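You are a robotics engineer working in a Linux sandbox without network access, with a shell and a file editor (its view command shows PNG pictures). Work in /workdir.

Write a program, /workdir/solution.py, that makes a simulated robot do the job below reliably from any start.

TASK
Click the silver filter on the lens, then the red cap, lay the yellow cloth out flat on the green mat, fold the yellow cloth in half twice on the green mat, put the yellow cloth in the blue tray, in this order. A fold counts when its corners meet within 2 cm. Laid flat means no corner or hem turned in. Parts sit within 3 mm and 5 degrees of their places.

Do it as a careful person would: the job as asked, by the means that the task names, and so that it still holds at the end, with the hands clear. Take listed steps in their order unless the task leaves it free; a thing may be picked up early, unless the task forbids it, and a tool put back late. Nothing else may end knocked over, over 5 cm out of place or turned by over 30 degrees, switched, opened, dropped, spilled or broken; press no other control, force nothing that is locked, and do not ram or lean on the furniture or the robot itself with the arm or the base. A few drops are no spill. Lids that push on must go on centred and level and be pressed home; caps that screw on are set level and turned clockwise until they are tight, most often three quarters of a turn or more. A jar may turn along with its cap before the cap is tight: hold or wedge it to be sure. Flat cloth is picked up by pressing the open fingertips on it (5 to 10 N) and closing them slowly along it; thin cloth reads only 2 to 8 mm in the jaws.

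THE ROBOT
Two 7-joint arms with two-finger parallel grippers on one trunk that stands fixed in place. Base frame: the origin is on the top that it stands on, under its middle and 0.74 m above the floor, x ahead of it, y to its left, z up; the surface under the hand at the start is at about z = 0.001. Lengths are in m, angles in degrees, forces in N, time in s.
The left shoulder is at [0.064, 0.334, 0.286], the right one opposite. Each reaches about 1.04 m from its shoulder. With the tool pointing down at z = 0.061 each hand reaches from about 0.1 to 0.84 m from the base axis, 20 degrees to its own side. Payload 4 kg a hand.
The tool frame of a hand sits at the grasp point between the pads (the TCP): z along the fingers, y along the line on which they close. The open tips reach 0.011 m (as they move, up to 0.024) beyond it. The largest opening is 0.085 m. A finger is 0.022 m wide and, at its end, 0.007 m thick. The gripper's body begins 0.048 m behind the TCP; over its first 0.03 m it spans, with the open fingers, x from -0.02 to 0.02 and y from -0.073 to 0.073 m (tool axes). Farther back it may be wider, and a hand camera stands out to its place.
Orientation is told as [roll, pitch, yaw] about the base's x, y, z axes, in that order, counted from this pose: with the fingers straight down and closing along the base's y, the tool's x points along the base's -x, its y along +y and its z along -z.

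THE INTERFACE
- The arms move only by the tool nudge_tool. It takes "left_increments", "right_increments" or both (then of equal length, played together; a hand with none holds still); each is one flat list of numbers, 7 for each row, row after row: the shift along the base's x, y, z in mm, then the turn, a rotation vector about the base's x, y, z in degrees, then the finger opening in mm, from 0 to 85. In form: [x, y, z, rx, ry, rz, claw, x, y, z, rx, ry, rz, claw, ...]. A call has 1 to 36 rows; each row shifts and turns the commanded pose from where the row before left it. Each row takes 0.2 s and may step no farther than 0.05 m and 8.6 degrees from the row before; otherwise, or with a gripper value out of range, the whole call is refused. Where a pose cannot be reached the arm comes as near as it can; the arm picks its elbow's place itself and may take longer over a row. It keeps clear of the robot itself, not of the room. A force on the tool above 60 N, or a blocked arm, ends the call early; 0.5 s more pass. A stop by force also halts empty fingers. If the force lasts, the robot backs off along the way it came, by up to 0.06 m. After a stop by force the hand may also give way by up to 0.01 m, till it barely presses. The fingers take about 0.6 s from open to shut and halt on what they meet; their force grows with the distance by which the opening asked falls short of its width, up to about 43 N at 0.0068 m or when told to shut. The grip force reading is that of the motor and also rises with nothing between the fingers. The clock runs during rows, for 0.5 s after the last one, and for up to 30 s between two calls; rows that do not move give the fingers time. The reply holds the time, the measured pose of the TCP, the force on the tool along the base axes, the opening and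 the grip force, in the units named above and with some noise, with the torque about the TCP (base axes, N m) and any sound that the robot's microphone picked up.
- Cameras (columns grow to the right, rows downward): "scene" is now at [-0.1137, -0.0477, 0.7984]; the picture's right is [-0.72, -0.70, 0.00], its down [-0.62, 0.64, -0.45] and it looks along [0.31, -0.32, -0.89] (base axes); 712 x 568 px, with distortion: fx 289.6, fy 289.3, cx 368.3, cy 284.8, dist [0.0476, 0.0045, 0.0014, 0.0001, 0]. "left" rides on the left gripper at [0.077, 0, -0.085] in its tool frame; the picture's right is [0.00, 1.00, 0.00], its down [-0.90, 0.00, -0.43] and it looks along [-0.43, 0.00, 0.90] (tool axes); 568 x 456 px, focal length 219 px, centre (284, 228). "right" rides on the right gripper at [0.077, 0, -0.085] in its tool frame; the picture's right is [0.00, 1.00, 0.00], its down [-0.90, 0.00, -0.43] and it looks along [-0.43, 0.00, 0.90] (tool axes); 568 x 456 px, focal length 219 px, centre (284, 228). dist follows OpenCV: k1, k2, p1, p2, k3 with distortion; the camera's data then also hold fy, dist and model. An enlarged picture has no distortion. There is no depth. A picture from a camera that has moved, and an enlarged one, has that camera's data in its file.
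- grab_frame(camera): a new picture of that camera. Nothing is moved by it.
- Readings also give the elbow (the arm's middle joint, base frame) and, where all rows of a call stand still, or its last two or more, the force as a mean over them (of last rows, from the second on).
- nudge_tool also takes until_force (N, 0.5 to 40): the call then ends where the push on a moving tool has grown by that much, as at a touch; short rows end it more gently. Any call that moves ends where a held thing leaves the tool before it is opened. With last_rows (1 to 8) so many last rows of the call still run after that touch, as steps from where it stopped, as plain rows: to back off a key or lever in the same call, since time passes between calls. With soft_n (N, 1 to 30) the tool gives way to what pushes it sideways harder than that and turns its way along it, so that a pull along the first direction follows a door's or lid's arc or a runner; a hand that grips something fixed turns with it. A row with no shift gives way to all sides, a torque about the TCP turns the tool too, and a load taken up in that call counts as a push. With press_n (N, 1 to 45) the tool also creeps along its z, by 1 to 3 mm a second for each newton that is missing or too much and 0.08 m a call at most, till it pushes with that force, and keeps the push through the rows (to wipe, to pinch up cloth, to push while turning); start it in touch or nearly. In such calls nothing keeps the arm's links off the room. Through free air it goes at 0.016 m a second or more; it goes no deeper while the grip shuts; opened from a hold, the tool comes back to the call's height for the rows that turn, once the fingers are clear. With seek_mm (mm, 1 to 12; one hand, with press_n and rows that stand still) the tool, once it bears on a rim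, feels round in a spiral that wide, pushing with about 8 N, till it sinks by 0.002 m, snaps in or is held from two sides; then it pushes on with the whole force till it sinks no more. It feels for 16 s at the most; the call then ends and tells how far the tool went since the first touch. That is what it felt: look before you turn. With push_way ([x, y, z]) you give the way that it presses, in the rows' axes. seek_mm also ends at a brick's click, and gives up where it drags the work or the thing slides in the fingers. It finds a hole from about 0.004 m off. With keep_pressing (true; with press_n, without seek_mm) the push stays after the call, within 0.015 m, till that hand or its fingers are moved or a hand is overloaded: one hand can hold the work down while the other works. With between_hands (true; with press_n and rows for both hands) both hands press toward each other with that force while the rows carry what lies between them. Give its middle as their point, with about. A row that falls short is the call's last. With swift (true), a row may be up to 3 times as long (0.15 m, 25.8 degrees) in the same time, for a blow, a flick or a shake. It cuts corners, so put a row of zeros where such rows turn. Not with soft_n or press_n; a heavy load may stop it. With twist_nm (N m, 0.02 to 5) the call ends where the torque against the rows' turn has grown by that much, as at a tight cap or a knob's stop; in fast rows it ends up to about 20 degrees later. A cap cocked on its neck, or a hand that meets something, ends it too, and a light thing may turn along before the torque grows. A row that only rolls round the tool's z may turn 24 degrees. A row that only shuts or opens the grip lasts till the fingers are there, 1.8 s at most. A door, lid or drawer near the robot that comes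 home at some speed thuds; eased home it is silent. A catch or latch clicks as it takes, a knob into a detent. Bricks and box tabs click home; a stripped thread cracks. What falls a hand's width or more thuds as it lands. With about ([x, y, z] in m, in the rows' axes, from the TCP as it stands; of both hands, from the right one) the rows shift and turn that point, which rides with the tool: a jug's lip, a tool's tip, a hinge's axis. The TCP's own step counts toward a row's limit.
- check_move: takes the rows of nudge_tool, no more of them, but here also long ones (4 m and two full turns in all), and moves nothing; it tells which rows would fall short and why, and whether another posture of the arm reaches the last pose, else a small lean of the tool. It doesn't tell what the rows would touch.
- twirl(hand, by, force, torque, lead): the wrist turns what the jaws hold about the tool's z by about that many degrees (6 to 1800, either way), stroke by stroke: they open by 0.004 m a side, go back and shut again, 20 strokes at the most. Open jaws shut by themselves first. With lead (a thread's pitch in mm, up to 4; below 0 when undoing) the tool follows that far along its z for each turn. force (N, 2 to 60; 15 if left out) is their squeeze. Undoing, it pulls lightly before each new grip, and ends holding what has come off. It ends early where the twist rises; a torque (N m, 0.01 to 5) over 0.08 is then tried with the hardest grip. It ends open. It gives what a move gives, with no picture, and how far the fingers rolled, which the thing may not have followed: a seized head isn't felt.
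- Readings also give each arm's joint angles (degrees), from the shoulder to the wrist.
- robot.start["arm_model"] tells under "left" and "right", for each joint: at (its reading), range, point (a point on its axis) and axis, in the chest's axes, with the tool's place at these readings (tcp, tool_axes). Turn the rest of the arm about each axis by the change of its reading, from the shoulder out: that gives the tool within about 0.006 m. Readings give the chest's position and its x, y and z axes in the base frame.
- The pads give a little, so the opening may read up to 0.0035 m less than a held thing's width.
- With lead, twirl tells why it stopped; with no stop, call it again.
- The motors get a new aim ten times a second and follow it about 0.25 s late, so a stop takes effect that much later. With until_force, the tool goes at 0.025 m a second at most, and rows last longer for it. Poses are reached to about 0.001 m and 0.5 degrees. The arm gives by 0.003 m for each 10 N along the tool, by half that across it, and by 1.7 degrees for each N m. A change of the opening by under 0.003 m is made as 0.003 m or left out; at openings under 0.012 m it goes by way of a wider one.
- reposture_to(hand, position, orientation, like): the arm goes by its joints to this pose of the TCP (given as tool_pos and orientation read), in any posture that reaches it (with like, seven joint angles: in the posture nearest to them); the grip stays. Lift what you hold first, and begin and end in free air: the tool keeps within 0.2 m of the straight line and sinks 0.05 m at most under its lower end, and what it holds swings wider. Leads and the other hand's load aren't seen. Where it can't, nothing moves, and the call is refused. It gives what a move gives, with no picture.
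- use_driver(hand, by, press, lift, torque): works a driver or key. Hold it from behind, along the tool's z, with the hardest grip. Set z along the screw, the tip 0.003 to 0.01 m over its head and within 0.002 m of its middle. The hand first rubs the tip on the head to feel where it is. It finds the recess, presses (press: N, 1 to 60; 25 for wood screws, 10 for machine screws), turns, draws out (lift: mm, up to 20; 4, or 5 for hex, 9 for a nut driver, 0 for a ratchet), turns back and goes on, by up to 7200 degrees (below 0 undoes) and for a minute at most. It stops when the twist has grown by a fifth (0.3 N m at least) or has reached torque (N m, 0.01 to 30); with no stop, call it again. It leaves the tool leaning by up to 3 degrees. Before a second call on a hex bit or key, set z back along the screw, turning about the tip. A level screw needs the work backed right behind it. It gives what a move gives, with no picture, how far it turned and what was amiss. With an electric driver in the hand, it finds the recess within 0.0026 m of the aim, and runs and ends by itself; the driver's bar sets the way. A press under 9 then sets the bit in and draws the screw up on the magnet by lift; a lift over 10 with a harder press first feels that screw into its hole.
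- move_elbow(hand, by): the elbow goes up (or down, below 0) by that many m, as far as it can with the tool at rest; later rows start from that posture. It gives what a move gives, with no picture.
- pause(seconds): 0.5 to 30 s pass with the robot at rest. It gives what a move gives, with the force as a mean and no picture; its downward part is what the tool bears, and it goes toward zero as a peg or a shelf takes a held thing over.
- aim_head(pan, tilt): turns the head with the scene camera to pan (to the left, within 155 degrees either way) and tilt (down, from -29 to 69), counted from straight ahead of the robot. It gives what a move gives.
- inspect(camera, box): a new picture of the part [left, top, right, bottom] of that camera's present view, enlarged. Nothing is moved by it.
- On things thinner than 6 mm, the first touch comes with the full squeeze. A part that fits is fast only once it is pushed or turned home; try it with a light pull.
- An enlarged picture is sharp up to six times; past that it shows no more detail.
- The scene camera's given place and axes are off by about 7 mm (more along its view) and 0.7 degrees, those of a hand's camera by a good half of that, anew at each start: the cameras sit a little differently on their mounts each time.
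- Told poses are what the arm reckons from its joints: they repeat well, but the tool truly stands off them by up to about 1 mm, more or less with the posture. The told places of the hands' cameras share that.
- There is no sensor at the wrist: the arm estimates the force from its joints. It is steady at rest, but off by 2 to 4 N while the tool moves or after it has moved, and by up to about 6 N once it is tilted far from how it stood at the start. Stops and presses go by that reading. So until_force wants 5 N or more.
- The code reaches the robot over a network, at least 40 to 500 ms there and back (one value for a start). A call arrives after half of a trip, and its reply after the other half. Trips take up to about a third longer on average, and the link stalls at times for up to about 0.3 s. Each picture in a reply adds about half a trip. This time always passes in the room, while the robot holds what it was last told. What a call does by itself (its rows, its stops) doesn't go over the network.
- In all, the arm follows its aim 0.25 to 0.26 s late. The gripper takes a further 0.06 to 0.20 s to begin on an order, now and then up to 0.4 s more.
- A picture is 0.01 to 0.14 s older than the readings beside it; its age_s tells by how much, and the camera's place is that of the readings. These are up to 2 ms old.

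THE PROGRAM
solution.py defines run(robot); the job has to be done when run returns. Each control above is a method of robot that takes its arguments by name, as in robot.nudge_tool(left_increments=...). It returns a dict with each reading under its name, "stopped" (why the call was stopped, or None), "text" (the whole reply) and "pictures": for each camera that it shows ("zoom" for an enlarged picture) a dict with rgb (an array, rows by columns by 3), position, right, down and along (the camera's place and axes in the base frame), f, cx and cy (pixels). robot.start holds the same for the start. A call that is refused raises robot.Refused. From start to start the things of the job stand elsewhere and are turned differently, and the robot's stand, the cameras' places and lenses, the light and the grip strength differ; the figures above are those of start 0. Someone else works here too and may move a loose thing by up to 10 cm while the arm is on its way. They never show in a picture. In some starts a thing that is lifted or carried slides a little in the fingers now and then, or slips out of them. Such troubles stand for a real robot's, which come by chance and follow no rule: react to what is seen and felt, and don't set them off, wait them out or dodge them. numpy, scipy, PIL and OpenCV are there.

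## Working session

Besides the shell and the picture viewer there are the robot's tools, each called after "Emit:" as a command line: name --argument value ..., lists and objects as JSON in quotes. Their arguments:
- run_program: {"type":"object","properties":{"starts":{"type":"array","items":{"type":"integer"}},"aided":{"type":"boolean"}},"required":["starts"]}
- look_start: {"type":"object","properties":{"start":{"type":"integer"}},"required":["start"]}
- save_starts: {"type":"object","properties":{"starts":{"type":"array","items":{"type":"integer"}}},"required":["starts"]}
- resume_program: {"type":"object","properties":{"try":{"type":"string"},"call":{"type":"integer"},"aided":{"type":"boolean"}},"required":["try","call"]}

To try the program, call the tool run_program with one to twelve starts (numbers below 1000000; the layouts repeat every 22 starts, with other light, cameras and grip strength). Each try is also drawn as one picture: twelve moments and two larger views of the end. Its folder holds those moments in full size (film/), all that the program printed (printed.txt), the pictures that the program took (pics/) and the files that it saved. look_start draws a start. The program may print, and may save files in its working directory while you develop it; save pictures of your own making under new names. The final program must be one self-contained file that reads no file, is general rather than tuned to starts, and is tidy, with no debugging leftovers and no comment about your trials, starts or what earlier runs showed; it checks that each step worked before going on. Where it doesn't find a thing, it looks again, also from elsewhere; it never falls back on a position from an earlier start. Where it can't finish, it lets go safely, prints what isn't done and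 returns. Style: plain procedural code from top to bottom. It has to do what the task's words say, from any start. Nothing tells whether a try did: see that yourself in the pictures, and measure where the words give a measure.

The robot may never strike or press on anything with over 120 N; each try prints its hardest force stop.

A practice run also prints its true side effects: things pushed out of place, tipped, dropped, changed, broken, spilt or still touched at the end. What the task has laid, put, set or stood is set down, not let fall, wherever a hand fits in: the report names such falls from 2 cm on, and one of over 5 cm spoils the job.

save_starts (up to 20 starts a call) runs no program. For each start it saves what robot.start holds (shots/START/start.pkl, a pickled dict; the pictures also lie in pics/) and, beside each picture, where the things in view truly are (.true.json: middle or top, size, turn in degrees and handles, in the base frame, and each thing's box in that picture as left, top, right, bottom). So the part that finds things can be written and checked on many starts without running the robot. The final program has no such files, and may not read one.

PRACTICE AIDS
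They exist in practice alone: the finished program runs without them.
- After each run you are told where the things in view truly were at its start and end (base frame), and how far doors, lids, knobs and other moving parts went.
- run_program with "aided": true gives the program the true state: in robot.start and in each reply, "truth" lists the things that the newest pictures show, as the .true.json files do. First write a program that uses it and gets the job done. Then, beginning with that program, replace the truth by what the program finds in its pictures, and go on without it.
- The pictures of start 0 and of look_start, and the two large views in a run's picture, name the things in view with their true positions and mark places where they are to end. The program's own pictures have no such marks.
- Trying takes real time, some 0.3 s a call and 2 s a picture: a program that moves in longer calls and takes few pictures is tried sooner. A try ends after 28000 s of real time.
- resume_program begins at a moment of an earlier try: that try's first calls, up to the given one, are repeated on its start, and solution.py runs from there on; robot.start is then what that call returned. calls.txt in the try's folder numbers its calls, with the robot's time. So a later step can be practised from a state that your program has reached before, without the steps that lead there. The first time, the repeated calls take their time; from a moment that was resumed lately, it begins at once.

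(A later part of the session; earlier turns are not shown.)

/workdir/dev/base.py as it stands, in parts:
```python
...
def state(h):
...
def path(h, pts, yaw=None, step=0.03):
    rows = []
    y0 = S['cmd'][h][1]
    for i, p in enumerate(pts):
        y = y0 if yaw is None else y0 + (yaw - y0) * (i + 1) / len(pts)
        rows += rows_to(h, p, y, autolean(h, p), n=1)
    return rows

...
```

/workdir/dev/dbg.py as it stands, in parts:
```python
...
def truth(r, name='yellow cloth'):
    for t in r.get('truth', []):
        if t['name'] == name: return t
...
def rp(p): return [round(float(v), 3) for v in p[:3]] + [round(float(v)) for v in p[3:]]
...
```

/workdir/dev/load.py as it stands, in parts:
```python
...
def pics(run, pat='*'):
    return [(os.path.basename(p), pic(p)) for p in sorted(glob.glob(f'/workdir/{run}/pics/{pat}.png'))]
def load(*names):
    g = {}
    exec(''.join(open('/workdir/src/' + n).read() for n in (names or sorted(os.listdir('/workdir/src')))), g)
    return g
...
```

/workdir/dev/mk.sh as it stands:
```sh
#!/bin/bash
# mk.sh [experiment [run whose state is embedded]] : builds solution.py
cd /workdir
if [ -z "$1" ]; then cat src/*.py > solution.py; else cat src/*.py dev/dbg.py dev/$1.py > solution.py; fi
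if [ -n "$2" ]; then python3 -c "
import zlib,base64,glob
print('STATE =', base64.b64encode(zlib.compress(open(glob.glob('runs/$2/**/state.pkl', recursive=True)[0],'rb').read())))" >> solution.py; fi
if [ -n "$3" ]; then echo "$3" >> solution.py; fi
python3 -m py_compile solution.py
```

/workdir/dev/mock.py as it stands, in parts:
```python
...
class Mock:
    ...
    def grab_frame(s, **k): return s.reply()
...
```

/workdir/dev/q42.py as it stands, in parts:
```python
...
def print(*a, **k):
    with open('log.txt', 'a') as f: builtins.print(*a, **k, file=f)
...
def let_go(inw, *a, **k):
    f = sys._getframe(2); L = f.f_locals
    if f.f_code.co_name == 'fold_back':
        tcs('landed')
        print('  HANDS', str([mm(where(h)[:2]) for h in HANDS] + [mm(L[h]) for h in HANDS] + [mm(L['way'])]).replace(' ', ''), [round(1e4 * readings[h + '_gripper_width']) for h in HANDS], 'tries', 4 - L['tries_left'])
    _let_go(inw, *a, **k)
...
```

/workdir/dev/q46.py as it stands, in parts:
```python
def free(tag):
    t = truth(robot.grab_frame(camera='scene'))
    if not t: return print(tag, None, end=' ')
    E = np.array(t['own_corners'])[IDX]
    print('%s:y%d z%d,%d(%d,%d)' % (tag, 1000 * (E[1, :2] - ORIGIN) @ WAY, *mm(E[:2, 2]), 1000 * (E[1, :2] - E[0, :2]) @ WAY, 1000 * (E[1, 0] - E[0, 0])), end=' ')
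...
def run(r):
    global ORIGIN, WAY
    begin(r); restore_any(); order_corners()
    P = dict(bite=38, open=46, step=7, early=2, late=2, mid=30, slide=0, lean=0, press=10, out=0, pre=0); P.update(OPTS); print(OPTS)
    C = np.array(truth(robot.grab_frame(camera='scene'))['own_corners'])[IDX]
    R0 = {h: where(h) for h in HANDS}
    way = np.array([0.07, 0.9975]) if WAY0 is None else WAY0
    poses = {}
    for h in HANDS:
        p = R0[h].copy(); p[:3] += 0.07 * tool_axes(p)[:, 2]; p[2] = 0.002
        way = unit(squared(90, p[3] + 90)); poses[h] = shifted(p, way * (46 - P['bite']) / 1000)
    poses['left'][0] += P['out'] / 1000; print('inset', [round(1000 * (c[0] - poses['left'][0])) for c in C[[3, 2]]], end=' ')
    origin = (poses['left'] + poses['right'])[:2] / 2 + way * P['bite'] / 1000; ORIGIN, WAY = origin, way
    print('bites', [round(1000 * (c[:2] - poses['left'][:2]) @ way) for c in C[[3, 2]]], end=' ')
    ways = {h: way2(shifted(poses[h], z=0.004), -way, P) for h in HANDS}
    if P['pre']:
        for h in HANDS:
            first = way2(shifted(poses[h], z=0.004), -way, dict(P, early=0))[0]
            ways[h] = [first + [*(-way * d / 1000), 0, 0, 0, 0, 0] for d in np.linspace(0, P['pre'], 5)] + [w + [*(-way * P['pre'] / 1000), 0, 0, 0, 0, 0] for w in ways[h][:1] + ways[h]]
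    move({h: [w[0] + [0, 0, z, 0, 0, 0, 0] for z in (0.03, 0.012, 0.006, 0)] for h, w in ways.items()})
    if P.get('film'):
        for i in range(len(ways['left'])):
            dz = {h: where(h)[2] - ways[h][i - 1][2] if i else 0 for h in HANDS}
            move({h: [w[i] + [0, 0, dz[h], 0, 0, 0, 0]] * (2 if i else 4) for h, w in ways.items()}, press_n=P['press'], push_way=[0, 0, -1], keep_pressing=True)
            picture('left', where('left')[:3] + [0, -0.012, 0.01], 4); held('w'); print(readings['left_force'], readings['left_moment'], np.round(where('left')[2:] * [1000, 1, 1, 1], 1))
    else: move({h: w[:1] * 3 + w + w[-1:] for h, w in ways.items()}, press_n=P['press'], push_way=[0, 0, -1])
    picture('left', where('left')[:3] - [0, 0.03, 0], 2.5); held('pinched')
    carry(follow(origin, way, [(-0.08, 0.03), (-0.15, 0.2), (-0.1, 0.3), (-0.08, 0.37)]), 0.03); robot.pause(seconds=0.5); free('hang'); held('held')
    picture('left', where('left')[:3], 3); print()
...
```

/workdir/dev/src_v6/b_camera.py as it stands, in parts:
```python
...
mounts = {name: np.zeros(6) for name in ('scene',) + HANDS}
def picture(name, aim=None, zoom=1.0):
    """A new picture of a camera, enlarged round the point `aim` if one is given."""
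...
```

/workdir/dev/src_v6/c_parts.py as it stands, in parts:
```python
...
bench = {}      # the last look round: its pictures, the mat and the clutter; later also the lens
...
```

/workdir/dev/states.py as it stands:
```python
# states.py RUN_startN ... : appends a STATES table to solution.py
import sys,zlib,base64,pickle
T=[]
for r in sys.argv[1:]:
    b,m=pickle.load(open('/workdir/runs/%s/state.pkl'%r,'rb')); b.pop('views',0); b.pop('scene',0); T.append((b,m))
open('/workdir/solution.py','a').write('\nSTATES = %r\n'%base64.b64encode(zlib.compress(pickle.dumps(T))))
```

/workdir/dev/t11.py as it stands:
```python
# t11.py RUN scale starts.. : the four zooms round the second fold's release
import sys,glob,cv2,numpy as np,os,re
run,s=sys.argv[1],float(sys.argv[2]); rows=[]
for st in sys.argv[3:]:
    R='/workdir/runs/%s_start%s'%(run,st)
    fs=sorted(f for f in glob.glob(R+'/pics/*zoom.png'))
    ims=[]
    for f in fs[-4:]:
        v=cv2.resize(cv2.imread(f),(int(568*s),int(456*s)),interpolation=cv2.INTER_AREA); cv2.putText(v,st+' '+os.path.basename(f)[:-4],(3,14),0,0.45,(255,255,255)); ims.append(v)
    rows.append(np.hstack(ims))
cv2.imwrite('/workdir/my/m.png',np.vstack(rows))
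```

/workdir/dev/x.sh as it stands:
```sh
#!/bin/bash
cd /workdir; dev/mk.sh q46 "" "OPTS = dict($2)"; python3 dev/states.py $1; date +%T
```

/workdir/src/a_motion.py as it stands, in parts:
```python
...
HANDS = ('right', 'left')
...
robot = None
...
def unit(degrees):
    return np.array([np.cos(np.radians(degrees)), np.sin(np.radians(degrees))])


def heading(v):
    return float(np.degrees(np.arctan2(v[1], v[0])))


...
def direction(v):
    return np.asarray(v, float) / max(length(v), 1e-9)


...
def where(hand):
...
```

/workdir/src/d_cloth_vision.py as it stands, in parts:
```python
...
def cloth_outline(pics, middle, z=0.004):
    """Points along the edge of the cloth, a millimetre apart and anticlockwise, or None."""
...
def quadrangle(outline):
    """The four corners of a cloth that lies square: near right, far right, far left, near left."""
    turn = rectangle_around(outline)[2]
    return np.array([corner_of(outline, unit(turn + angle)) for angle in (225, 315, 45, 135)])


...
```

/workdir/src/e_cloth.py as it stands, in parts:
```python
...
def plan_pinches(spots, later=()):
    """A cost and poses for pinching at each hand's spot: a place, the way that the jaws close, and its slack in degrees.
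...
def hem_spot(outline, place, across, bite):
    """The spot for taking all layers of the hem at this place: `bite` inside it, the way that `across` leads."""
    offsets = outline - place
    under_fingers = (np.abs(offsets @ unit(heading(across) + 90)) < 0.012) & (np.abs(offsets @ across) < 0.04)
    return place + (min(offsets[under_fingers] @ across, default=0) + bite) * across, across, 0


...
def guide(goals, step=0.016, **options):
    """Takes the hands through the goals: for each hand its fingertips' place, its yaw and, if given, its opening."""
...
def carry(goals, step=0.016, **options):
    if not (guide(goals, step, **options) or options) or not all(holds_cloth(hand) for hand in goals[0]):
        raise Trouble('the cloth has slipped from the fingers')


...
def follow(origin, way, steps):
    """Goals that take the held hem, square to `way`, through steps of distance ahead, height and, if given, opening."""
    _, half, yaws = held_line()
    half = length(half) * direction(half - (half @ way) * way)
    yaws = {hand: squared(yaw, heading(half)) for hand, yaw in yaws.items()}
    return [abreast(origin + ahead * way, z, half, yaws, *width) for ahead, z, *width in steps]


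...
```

View /workdir/my/m2.png

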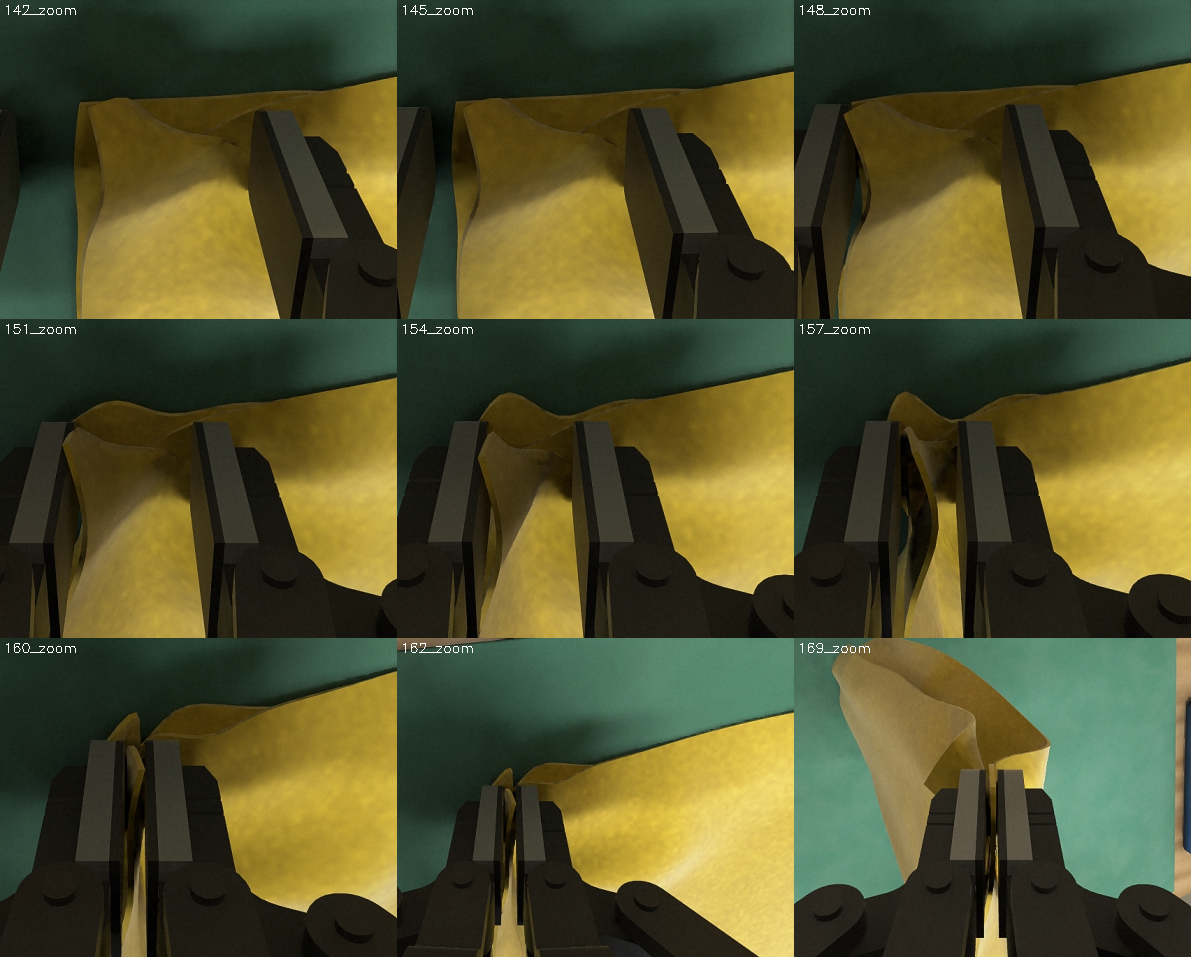

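```bash
cd /workdir; sed -n 100,130p runs/121_start11/calls.txt | cut -c1-120; cat runs/121_start11/printed.txt | cut -c1-420; ls runs/121_start11/film; sed -n 140,200p src/c_parts.py
```

```text
100 265.5 s reposture_to
101 265.6 s grab_frame
102 266.6 s grab_frame
103 266.9 s grab_frame
104 267.1 s grab_frame
105 270.9 s reposture_to
106 271.0 s grab_frame
107 274.7 s reposture_to
108 274.9 s grab_frame
109 276.3 s grab_frame
110 276.5 s grab_frame
111 290.3 s reposture_to
112 297.6 s reposture_to
113 299.8 s nudge_tool
114 300.0 s grab_frame
115 302.2 s nudge_tool
116 306.6 s nudge_tool
117 306.7 s grab_frame
118 307.0 s inspect
119 310.3 s nudge_tool
120 310.4 s grab_frame
121 310.7 s inspect
122 314.8 s nudge_tool
123 317.9 s nudge_tool
124 321.1 s nudge_tool
125 324.3 s nudge_tool
126 324.4 s grab_frame
127 324.7 s grab_frame
strip:y-346 z5,3(-2,4)    ! 299.8 ['left hand out of reach, approached as far as the arm can: row 4 (row 4: the arm would meet the other arm; short by 0.015 m and 1.0 degrees)', 'right hand out of reach, approached as far as the arm c
   ! 302.2 ['right hand out of reach, approached as far as the arm can: row 1 (row 1: the arm would meet the other arm; short by 0.026 m and 1.0 degrees)']
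   ! 306.6 ['the right forearm leant on something, up to 29 N']
pinched 2,13,14 28,15,0 [44, 31]    ! 310.3 ['the right forearm leant on something, up to 15 N']
lifted 4,14,12 57,-73,-87 [41, 27] rolled:y-25 z11,5(36,-17) held 8,13,11 47,-109,-92 [41, 27] 
00_266s.png
01_267s.png
02_267s.png
03_267s.png
04_276s.png
05_277s.png
06_300s.png
07_307s.png
08_310s.png
09_324s.png
10_325s.png
11_325s.png
    def errors(step):
        return np.concatenate([(start + step) / 25, step / 40, strains(with_change(start + step), obstacles)])
    return with_change(start + least_squares(errors, 0 * start, x_scale=10, xtol=1e-3, ftol=1e-3, max_nfev=30).x)


# ---------------------------------------------------------------- looking round

bench = {}      # the last look round: its pictures, the mat and the clutter; later also the lens
PARKED = {'right': np.array([0.36, -0.45, 0.3, 180, 0, 0]), 'left': np.array([0.33, 0.28, 0.33, 90, 0, 0])}


def set_opening(hand, width):
    move({hand: [gripping(where(hand), width)]})


def rise(hand, z=0.18):
    """Straight up, if the hand is lower than z."""
    pose = where(hand)
    if pose[2] < z - 0.005:
        move({hand: [at_height(pose, z)]})


def park(hand):
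    rise(hand)
    if length(where(hand)[:3] - PARKED[hand][:3]) > 0.02:
        swing(hand, PARKED[hand])


def overhead(hand, place, yaw, z=0.3):
    """A picture of the open hand's camera, looking almost straight down on this place."""
    rise(hand)
    if opening[hand] < 85:
        set_opening(hand, 85)
    swing(hand, wound(hand, [*place, z, yaw, *(-20 * unit(yaw))]))
    return picture(hand)


def survey():
    """Looks over the whole bench with all three cameras."""
    park('left')
    pics = [overhead('right', (0.3, y), yaw) for y, yaw in ((-0.1, 90), (-0.42, 90), (-0.42, 270), (-0.12, 270))]
    park('right')
    pics.append(picture('scene'))
    pics += [overhead('left', (0.3, y), yaw, 0.27) for y, yaw in ((-0.18, 90), (-0.18, 180), (-0.03, 250))]
    park('left')
    mat = rough_mat(pics)
    if mat is None:
        raise Trouble('the green mat is not in view')
    bench.update(mat=calibrate(pics, mat), clutter=clutter(pics), pics=pics)


# ---------------------------------------------------------------- clicking the parts on

STACK_TOP = {'lens': 0.066, 'filter': 0.078, 'cap': 0.082}      # height of the lens with the parts on it
BELOW = {'filter': 'lens', 'cap': 'filter'}
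JAWS = 68


def backed_off(pose, back, aside=0.0):
    """The pose drawn back along the fingers and, by `aside`, away from the camera's side."""
    axes = tool_axes(pose)
```

```bash
cd /workdir; cat dev/load.py; cat > dev/t26.py <<'E'
import sys; sys.path.insert(0,'/workdir/dev')
from load import *
import pickle,re,os
os.system('dev/mk.sh')
g=load(); globals().update(g)
for st in (11,4,12,1,20,17,21):
    run='runs/118_start%d'%st
    b,m=pickle.load(open(run+'/state.pkl','rb')); mounts.update(m); bench.update(b)
    P=[dict(p,name=n[4:-4]) for n,p in pics(run) if n[4:-4] in ('right','left') and not n.startswith('000')]
    pairs=[(a,c) for a,c in zip(P,P[1:]) if abs(a['position'][1]-b['lane']-0.125)<0.03 and abs(c['position'][1]-b['lane']+0.095)<0.03 and abs(a['position'][0]-0.3)<0.02]
    outline=cloth_outline(pairs[-2],(0.3,b['lane']))
    side = np.sign(bench['lane'] - bench['tray'][1])
    near, far = quadrangle(outline)[[3, 2] if side > 0 else [0, 1]]
    along = direction(far - near); way = side * unit(heading(along) + 90)
    print(st,near.round(3),far.round(3),b['lens'].round(3))
    for bite,a,c in ((0.054,0.028,0.028),(0.074,0.028,0.016)):
        spots = {'right':hem_spot(outline,near+a*along,-way,bite),'left':hem_spot(outline,far-c*along,-way,bite)}
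        cost,poses=plan_pinches(spots); print('  ',round(cost,1),[np.round(p*[1000,1000,1000,1,1,1]).astype(int).tolist() for p in poses.values()])
E
python3 dev/t26.py
```

```text
import json, glob, cv2, numpy as np, os
def pic(path):
    d = json.load(open(path[:-4] + '.json'))
    d = {k: np.array(v) if isinstance(v, list) else v for k, v in d.items()}
    d['rgb'] = cv2.imread(path)[:, :, ::-1].copy()
    return d
def pics(run, pat='*'):
    return [(os.path.basename(p), pic(p)) for p in sorted(glob.glob(f'/workdir/{run}/pics/{pat}.png'))]
def load(*names):
    g = {}
    exec(''.join(open('/workdir/src/' + n).read() for n in (names or sorted(os.listdir('/workdir/src')))), g)
    return g
def sheet(ims, cols, path='/workdir/my/m.png', rgb=True):
    H = max(i.shape[0] for i in ims); W = max(i.shape[1] for i in ims)
    ims = [np.pad(i if i.ndim == 3 else np.dstack([i] * 3), ((0, H - i.shape[0] + 2), (0, W - i.shape[1] + 2), (0, 0))) for i in ims]
    while len(ims) % cols: ims.append(ims[0] * 0)
    o = np.vstack([np.hstack(ims[i:i + cols]) for i in range(0, len(ims), cols)])
    cv2.imwrite(path, o[:, :, ::-1] if rgb else o)
11 [ 0.277 -0.209] [ 0.449 -0.224] [ 0.291 -0.137]
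   22.6 [[300, -263, 2, 355, 0, 0], [417, -271, 2, 175, 3, 0]]
   65.5 [[299, -283, 2, 355, -3, 0], [427, -292, 2, 175, 9, -1]]
4 [ 0.283 -0.192] [ 0.453 -0.212] [ 0.032 -0.119]
   14.3 [[305, -247, 2, 353, 0, 0], [419, -259, 2, 173, 0, 0]]
   27.5 [[303, -267, 2, 353, 0, 0], [429, -280, 2, 173, 6, -1]]
12 [ 0.286 -0.146] [ 0.456 -0.165] [ 0.211 -0.023]
   1.0 [[308, -203, 2, 354, 6, -1], [423, -211, 2, 174, -6, 1]]
   3.0 [[306, -223, 2, 354, 0, 0], [432, -233, 2, 174, -6, 1]]
1 [ 0.279 -0.199] [ 0.448 -0.22 ] [ 0.279 -0.127]
   14.9 [[300, -254, 2, 353, 0, 0], [414, -265, 2, 173, 0, 0]]
   48.0 [[298, -274, 2, 353, -3, 0], [423, -287, 2, 173, 6, -1]]
20 [ 0.277 -0.184] [ 0.448 -0.197] [ 0.354 -0.101]
   4.2 [[300, -238, 2, 355, 0, 0], [416, -244, 2, 175, -6, 0]]
   11.9 [[299, -258, 2, 355, 0, 0], [427, -265, 2, 175, 3, 0]]
17 [ 0.287 -0.184] [ 0.458 -0.205] [ 0.315 -0.113]
   12.9 [[308, -241, 2, 353, 0, 0], [424, -252, 2, 173, 0, 0]]
   25.5 [[306, -261, 2, 353, 0, 0], [433, -274, 2, 173, 6, -1]]
21 [ 0.249 -0.177] [ 0.424 -0.147] [ 0.223 -0.413]
   0.6 [[268, -122, 2, 370, 6, 1], [389, -106, 2, 190, -6, -1]]
   0.3 [[264, -102, 2, 370, 6, 1], [397, -84, 2, 190, -6, -1]]
```

View /workdir/runs/121_start11/film/07_307s.png

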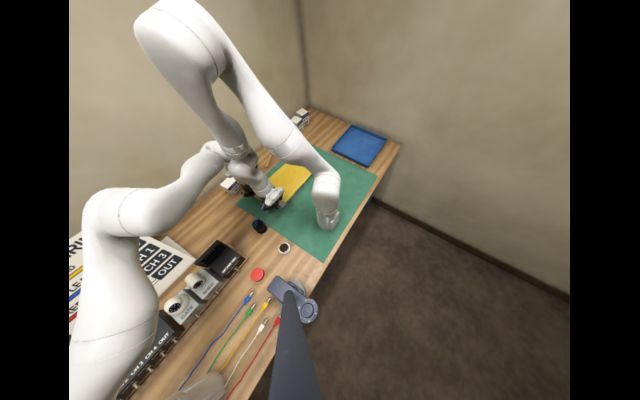

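```bash
cd /workdir; python3 - <<'E'
s=open('dev/q46.py').read()
s=s.replace("    R0 = {h","""    if P.get('check'):
        print(rp(where('left')), rp(where('right')))
        for h, row in (('left', [0, -5, 0, 0, 0, 0, 48]), ('right', [-4, 0, 0, 0, 0, 0, 48]), ('right', [3, 0, 0, 0, 0, 0, 48])):
            print(robot.check_move(**{h + '_increments': [0, 0, -30, 0, 0, 0, 48] * 2 + row * 14})['text'][:200])
    R0 = {h""")
s=s.replace("    carry(follow(origin, way, [(-0.08, 0.03), (-0.15, 0.2), (-0.1, 0.3)","""    if 'lay' in P:
        carry(follow(origin, way, [(-0.08, 0.03)]))
        for part in P['lay']:
            step = part[-1] / 1000 if np.ndim(part[-1]) == 0 else 0.016
            part = [p for p in part if np.ndim(p)]
            carry(follow(origin, way, np.array(part) / 1000), step); free('%d,%d' % part[-1])
        C = np.array(truth(robot.grab_frame(camera='scene'))['own_corners'])[IDX]; e = C[:2, :2].mean(0)
        carry(follow(origin, way, [(-0.2, 0.12), (-0.15, 0.1)]))
        landing = origin + ((e - origin) @ way - P['over'] / 1000) * way + [e[0] - 0.018 - where('left')[0], 0]
        carry(follow(landing, way, [(-0.05, 0.075), (-0.012, P['z'] / 1000 + 0.012), (0, P['z'] / 1000)]))
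        def all4(tag):
            C = np.array(truth(robot.grab_frame(camera='scene'))['own_corners'])[IDX]
            print('\\n', tag, ' '.join('%d,%d,%d' % (1000 * (c[:2] - e) @ way, 1000 * (c[0] - e[0]), 1000 * c[2]) for c in C), end=' '); picture('left', [*e, 0], 2)
        all4('landed'); let_go(dict.fromkeys(HANDS, -way), P['rel'], lift=0.035); all4('released')
        guide(follow(landing, way, [(P['pat'] / 1000, z, 6) for z in (0.045, 0.045, 0.045, 0.016, 0.004, 0.004, 0.05)]), 0.006); all4('patted'); print()
        return
    carry(follow(origin, way, [(-0.08, 0.03), (-0.15, 0.2), (-0.1, 0.3)""")
s+='''J = [[(-150, 190), (60, 265)], [(-15, 267), (-95, 250), (-235, 160)]]
COMB = [[(-130, 200), (-60, 290), (0, 315)], [(-5, 265), (-85, 225), (-220, 150)]]
'''
open('dev/q46.py','w').write(s)
E
dev/x.sh 118_start11 "bite=74,open=79,out=15,check=1,lay=J,over=58,z=20,rel=70,pat=30"
```

```text
20:24:56
```

Emit:
resume_program --try "118_start11" --call 106 --aided true

```text
start 11: the program ran to its end; ended at 331 s after 31 calls; force stops 0; side effects: none; picture: runs/137_start11/film.png
truly, at the start (base frame, m): zoom lens middle [0.29, -0.135, 0.033], turned 160.0 degrees; silver filter middle [0.143, -0.12, 0.011], turned -12.0 degrees; red cap middle [0.167, 0.017, 0.007], turned 60.0 degrees; yellow cloth middle [0.202, -0.45, 0.012], its own corners [[0.063, -0.529, 0.015], [0.211, -0.664, 0.003], [0.282, -0.356, 0.003], [0.266, -0.253, 0.011]], 43% lying open; green mat top [0.228, -0.43, 0.002], turned 90.0 degrees; lens tray top [0.16, -0.837, 0.004], turned -90.0 degrees; white stock carton middle [0.558, -0.6, 0.038], turned -84.0 degrees; white stock carton middle [0.57, -0.678, 0.038], turned -93.0 degrees; dusting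 brush middle [0.548, -0.481, 0.004], turned -65.0 degrees; dust blower middle [0.568, -0.37, 0.063], turned 90.0 degrees; white stock carton middle [0.558, -0.756, 0.038], turned -88.0 degrees; white stock carton middle [0.563, -0.24, 0.03], turned -86.0 degrees; white stock carton middle [0.57, -0.834, 0.038], turned -99.0 degrees
truly, at the end (base frame, m): zoom lens middle [0.29, -0.135, 0.033], turned 160.0 degrees; silver filter middle [0.143, -0.12, 0.011], turned -12.0 degrees; red cap middle [0.167, 0.017, 0.007], turned 60.0 degrees; yellow cloth middle [0.366, -0.341, 0.008], its own corners [[0.457, -0.26, 0.003], [0.459, -0.274, 0.003], [0.448, -0.282, 0.006], [0.453, -0.284, 0.007]], 26% lying open; green mat top [0.228, -0.43, 0.002], turned 90.0 degrees; lens tray top [0.16, -0.837, 0.004], turned -90.0 degrees; white stock carton middle [0.563, -0.24, 0.03], turned -86.0 degrees; dusting brush middle [0.548, -0.481, 0.004], turned -65.0 degrees; white stock carton middle [0.558, -0.6, 0.038], turned -84.0 degrees; white stock carton middle [0.57, -0.678, 0.038], turned -93.0 degrees; blue patch plug middle [0.138, 0.095, 0.008], turned -25.0 degrees; yellow patch plug middle [0.068, 0.075, 0.008], turned -25.0 degrees
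{'bite': 74, 'open': 79, 'out': 15, 'check': 1, 'lay': [[(-150, 190), (60, 265)], [(-15, 267), (-95, 250), (-235, 160)]], 'over': 58, 'z': 20, 'rel': 70, 'pat': 30}
[0.416, -0.263, 0.073, 175, 3, 0] [0.299, -0.255, 0.072, 355, 0, 0]
left hand would fall short: row 13, 14, 15, 16 (row 13: the arm would meet the other arm; short by 0.005 m and 0.0 degrees; no clear posture reaches the last pose from here; it does with the tool turn
right hand would fall short: row 11, 13, 15 (row 11: joint 4 at its end (1 is at the shoulder); short by 0.005 m and 0.0 degrees; no clear posture reaches the last pose from here; it does with the too
right hand would fall short: row 9 (row 9: the arm would meet the other arm; short by 0.003 m and 0.0 degrees; no clear posture reaches the last pose from here; it does with the tool turned by [15.0, 
inset [18, 16] bites [67, 67] pinched 2,5,7 1,-1,0 [82, 44] 60,265:y-1 z5,3(-4,3) -235,160:y-38 z5,3(13,-2) 
 landed -6,1,5 6,-1,3 -55,-17,20 -53,-10,26 
 released -6,1,3 7,-1,3 -23,-6,6 -8,-6,10 
 patted -6,1,3 6,-1,3 -17,-5,7 -15,-10,6
```

```bash
cd /workdir; dev/x.sh 118_start11 "bite=74,open=79,out=15,slide=0.6,lay=COMB,over=58,z=35,rel=70,pat=30"
```

```text
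20:27:49
```

Emit:
resume_program --try "118_start11" --call 106 --aided true

```text
start 11: the program ran to its end; ended at 329 s after 28 calls; force stops 0; side effects: none; picture: runs/138_start11/film.png
truly, at the start (base frame, m): zoom lens middle [0.29, -0.135, 0.033], turned 160.0 degrees; silver filter middle [0.143, -0.12, 0.011], turned -12.0 degrees; red cap middle [0.167, 0.017, 0.007], turned 60.0 degrees; yellow cloth middle [0.202, -0.45, 0.012], its own corners [[0.063, -0.529, 0.015], [0.211, -0.664, 0.003], [0.282, -0.356, 0.003], [0.266, -0.253, 0.011]], 43% lying open; green mat top [0.228, -0.43, 0.002], turned 90.0 degrees; lens tray top [0.16, -0.837, 0.004], turned -90.0 degrees; white stock carton middle [0.558, -0.6, 0.038], turned -84.0 degrees; white stock carton middle [0.57, -0.678, 0.038], turned -93.0 degrees; dusting brush middle [0.548, -0.481, 0.004], turned -65.0 degrees; dust blower middle [0.568, -0.37, 0.063], turned 90.0 degrees; white stock carton middle [0.558, -0.756, 0.038], turned -88.0 degrees; white stock carton middle [0.563, -0.24, 0.03], turned -86.0 degrees; white stock carton middle [0.57, -0.834, 0.038], turned -99.0 degrees
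truly, at the end (base frame, m): zoom lens middle [0.29, -0.135, 0.033], turned 160.0 degrees; silver filter middle [0.143, -0.12, 0.011], turned -12.0 degrees; red cap middle [0.167, 0.017, 0.007], turned 60.0 degrees; yellow cloth middle [0.366, -0.317, 0.008], its own corners [[0.456, -0.228, 0.003], [0.459, -0.253, 0.003], [0.454, -0.257, 0.006], [0.437, -0.285, 0.006]], 26% lying open; green mat top [0.228, -0.43, 0.002], turned 90.0 degrees; lens tray top [0.16, -0.837, 0.004], turned -90.0 degrees; white stock carton middle [0.563, -0.24, 0.03], turned -86.0 degrees; dust blower middle [0.568, -0.37, 0.063], turned 90.0 degrees; dusting brush middle [0.548, -0.481, 0.004], turned -65.0 degrees; white stock carton middle [0.558, -0.6, 0.038], turned -84.0 degrees; blue patch plug middle [0.138, 0.095, 0.008], turned -25.0 degrees; yellow patch plug middle [0.068, 0.075, 0.008], turned -25.0 degrees; white stock carton middle [0.57, -0.678, 0.038], turned -93.0 degrees; green patch plug middle [0.103, 0.12, 0.008], turned -25.0 degrees
{'bite': 74, 'open': 79, 'out': 15, 'slide': 0.6, 'lay': [[(-130, 200), (-60, 290), (0, 315)], [(-5, 265), (-85, 225), (-220, 150)]], 'over': 58, 'z': 35, 'rel': 70, 'pat': 30}
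inset [18, 16] bites [67, 67] pinched 2,1,8 1,0,0 [41, 44] 0,315:y-20 z34,18(2,-8) -220,150:y-8 z6,3(23,-3) 
 landed -11,1,6 12,-1,3 -55,-13,33 -54,-9,42 
 released -11,1,3 12,-1,3 -42,-19,6 -26,-5,7 
 patted -11,1,3 13,-1,3 -45,-20,6 -15,-3,6
```

```bash
cd /workdir; python3 dev/t11.py 137 0.6 11; cp my/m.png my/m2.png; python3 dev/t11.py 138 0.6 11; python3 -c "
import cv2,numpy as np; cv2.imwrite('my/m.png',np.vstack([cv2.imread('my/m2.png'),cv2.imread('my/m.png')]))"
```

```text
(no output)
```

View /workdir/my/m.png

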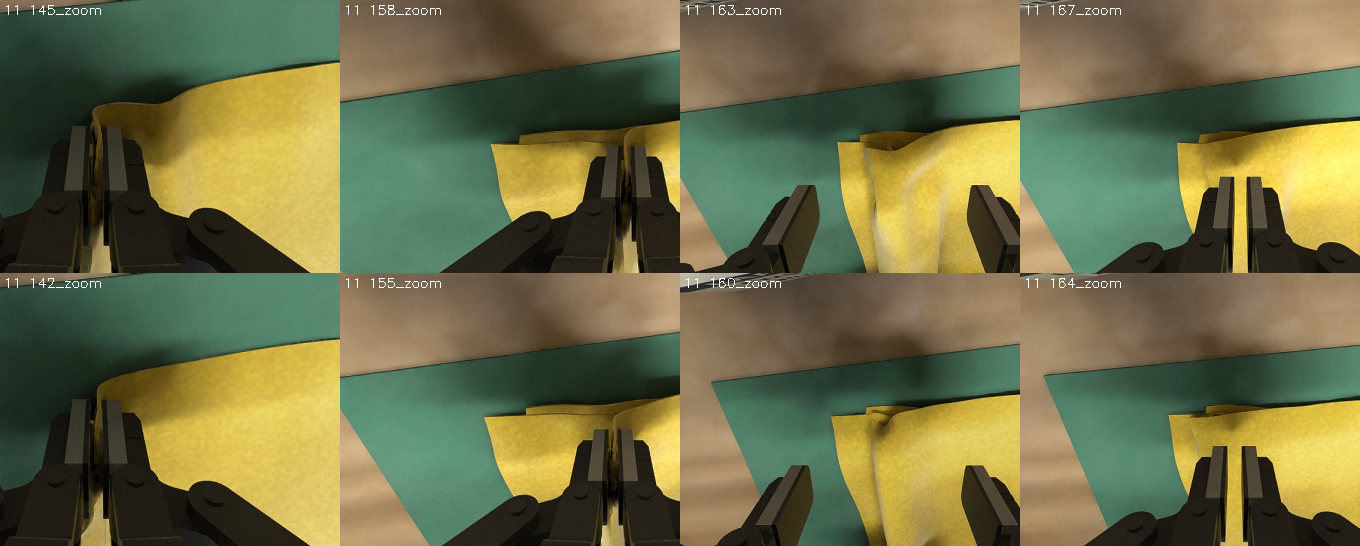

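```bash
cd /workdir; wc -l src/*; cat src/a_motion.py
```

```text
  185 src/a_motion.py
  182 src/b_camera.py
  328 src/c_parts.py
  176 src/d_cloth_vision.py
  398 src/e_cloth.py
   67 src/f_main.py
 1336 total
"""Click the filter and the cap on the lens, lay the cloth flat, fold it twice and put it in the tray.

A hand's pose is [x, y, z, yaw, lean x, lean y]: the place of the shut fingertips, the turn about the
vertical (0: closing along y) and the way that the fingers lean from straight down, in degrees.
"""
from itertools import permutations, product

import cv2
import numpy as np
from scipy.optimize import least_squares
from scipy.spatial import cKDTree
from scipy.spatial.transform import Rotation

HANDS = ('right', 'left')
FOOT = {'right': np.array([0.06, -0.33]), 'left': np.array([0.06, 0.33])}
SHOULDER_Z, UPPER_ARM, FOREARM, WRIST_TO_TIP, TCP_TO_TIP = 0.286, 0.421, 0.314, 0.334, 0.024
DOWN = np.diag([-1.0, 1.0, -1.0])
UP = np.array([0.0, 0.0, 1.0])

robot = None
readings = {}
opening = {}


class Trouble(Exception):
    """A step went wrong."""


# ---------------------------------------------------------------- geometry

def unit(degrees):
    return np.array([np.cos(np.radians(degrees)), np.sin(np.radians(degrees))])


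def heading(v):
    return float(np.degrees(np.arctan2(v[1], v[0])))


def length(v):
    return float(np.linalg.norm(v))


def direction(v):
    return np.asarray(v, float) / max(length(v), 1e-9)


def wrapped(degrees):
    return (degrees + 180) % 360 - 180


def other(hand):
    return HANDS[1 - HANDS.index(hand)]


def tool_axes(pose):
    lean, spin = (cv2.Rodrigues(np.radians(turn))[0] for turn in ([pose[5], -pose[4], 0.0], [0.0, 0.0, pose[3]]))
    return lean @ spin @ DOWN


def shifted(pose, xy=(0, 0), z=0.0):
    return pose + [xy[0], xy[1], z, 0, 0, 0]


def at_height(pose, z):
    return shifted(pose, z=z - pose[2])


def tip_shortfall(width):
    """How much higher the fingertips stand at this opening (mm) than when shut, in m."""
    return 0.057 * (0.9947 - np.sqrt(1 - ((width / 2 - 5.86) / 57) ** 2))


# ---------------------------------------------------------------- the arms

def arm_points(hand, pose):
    """Shoulder, elbow and wrist for this pose with the elbow up, and by how much it overtaxes the joints."""
    fingers = tool_axes(pose)[:, 2]
    shoulder = np.array([*FOOT[hand], SHOULDER_Z])
    wrist = pose[:3] - WRIST_TO_TIP * fingers
    span = length(wrist - shoulder)
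    along = (wrist - shoulder) / span
    reach = np.clip((UPPER_ARM ** 2 - FOREARM ** 2 + span ** 2) / (2 * span), 0, UPPER_ARM)
    elbow = shoulder + reach * along + np.sqrt(UPPER_ARM ** 2 - reach ** 2) * direction(UP - along[2] * along)
    bend = np.degrees(np.arccos(np.clip(direction(wrist - elbow) @ fingers, -1, 1)))
    spin = pose[3] - heading(along)
    excess = np.maximum([(0.254 - span) / 0.004, (span - 0.71) / 0.002, (bend - 108) / 2,
                         (0.17 - length((wrist - shoulder)[:2])) / 0.005, (abs(spin - 180) - 170) / 1.5], 0)
    return shoulder, elbow, wrist, excess


def azimuth(hand, pose):
    return heading(pose[:2] - WRIST_TO_TIP * tool_axes(pose)[:2, 2] - FOOT[hand])


def wound(hand, pose):
    """The same pose with its yaw counted within the travel of the last joint."""
    pose = np.array(pose, float)
    pose[3] -= 360 * np.floor((pose[3] - azimuth(hand, pose)) / 360)
    return pose


def where(hand):
    axes = Rotation.from_euler('xyz', readings[hand + '_orientation'], degrees=True).as_matrix() @ DOWN
    fingers = axes[:, 2]
    lean = direction(fingers[:2]) * np.degrees(np.arccos(np.clip(-fingers[2], -1, 1)))
    pose = np.array([*(np.array(readings[hand + '_tool_pos']) + TCP_TO_TIP * fingers), 0, *lean])
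    spin = tool_axes(pose).T @ axes
    last_joint = readings[hand + '_joint angles'][6] * (1 if hand == 'right' else -1)
    about = azimuth(hand, pose) + 180 + last_joint
    pose[3] = about + wrapped(heading([spin[1, 1], spin[0, 1]]) - about)
    return pose


def note(reply):
    readings.update(reply)
    return reply


def rows_through(ways, step, turn=8.0):
    """Rows that take the hands in step through their lists of poses; a seventh number sets the opening."""
    last = {hand: where(hand) for hand in ways}
    grip = dict(opening)
    rows = {hand: [] for hand in ways}
    for goals in zip(*ways.values()):
        count = 1
        for hand, goal in zip(ways, goals):
            change = goal[:6] - last[hand]
            swing = np.hypot(change[3], 1.2 * length(change[4:]))
            count = max(count, np.ceil(length(change[:3]) / step), np.ceil(swing / turn))
        for hand, goal in zip(ways, goals):
            grip[hand] = goal[6] if len(goal) > 6 else grip[hand]
            poses = np.linspace(last[hand], goal[:6], int(count) + 1)
            for a, b in zip(poses, poses[1:]):
                before, after = tool_axes(a), tool_axes(b)
                shift = b[:3] - a[:3] - TCP_TO_TIP * (after - before)[:, 2]
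                spin = Rotation.from_matrix(after @ before.T).as_rotvec(degrees=True)
                rows[hand].append([*(1000 * shift), *spin, grip[hand]])
            last[hand] = goal[:6]
    return rows


def keep_elbow_up(hand):
    if length(readings[hand + '_elbow'] - arm_points(hand, where(hand))[1]) > 0.08:
        note(robot.move_elbow(hand=hand, by=0.3))


def play(rows, **options):
    """Runs the rows; tells whether they all ran. In free moves the elbows, which tend to drift, are set right on the way."""
    count = len(next(iter(rows.values())))
    for part in np.array_split(np.arange(count), np.ceil(count / (36 if options else 14))):
        reply = note(robot.nudge_tool(**{hand + '_increments': np.array(rows[hand], float)[part].ravel().tolist() for hand in rows},
                                      **options))
        opening.update({hand: rows[hand][part[-1]][6] for hand in rows})
        if reply['stopped'] or 'out of reach' in reply['text']:
            return False
        for hand in rows if count > 8 and not options else ():
            keep_elbow_up(hand)
    return True


def move(ways, step=0.04, **options):
    return play(rows_through(ways, step), **options)


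def gripping(pose, width):
    return np.append(pose[:6], width)


def elbow_up_joints(hand, pose):
    shoulder, elbow, wrist, _ = arm_points(hand, pose)
    turn = azimuth(hand, pose)
    upper, fore, fingers = (np.degrees(np.arctan2(v[:2] @ unit(turn), v[2])) % 360
                            for v in (elbow - shoulder, wrist - elbow, tool_axes(pose)[:, 2]))
    sign = 1 if hand == 'right' else -1
    spin = np.clip(pose[3] - turn - 180, -172, 172)
    return [float(v) for v in (sign * turn, wrapped(upper), 0, wrapped(fore - upper), 0, fingers - fore, sign * spin)]


def swing(hand, pose):
    """Through free air to the pose, with the elbow up."""
    axes = tool_axes(pose)
    note(robot.reposture_to(hand=hand, position=[float(v) for v in pose[:3] - TCP_TO_TIP * axes[:, 2]],
                            orientation=[float(v) for v in Rotation.from_matrix(axes @ DOWN).as_euler('xyz', True)],
                            like=elbow_up_joints(hand, pose)))
    keep_elbow_up(hand)
```

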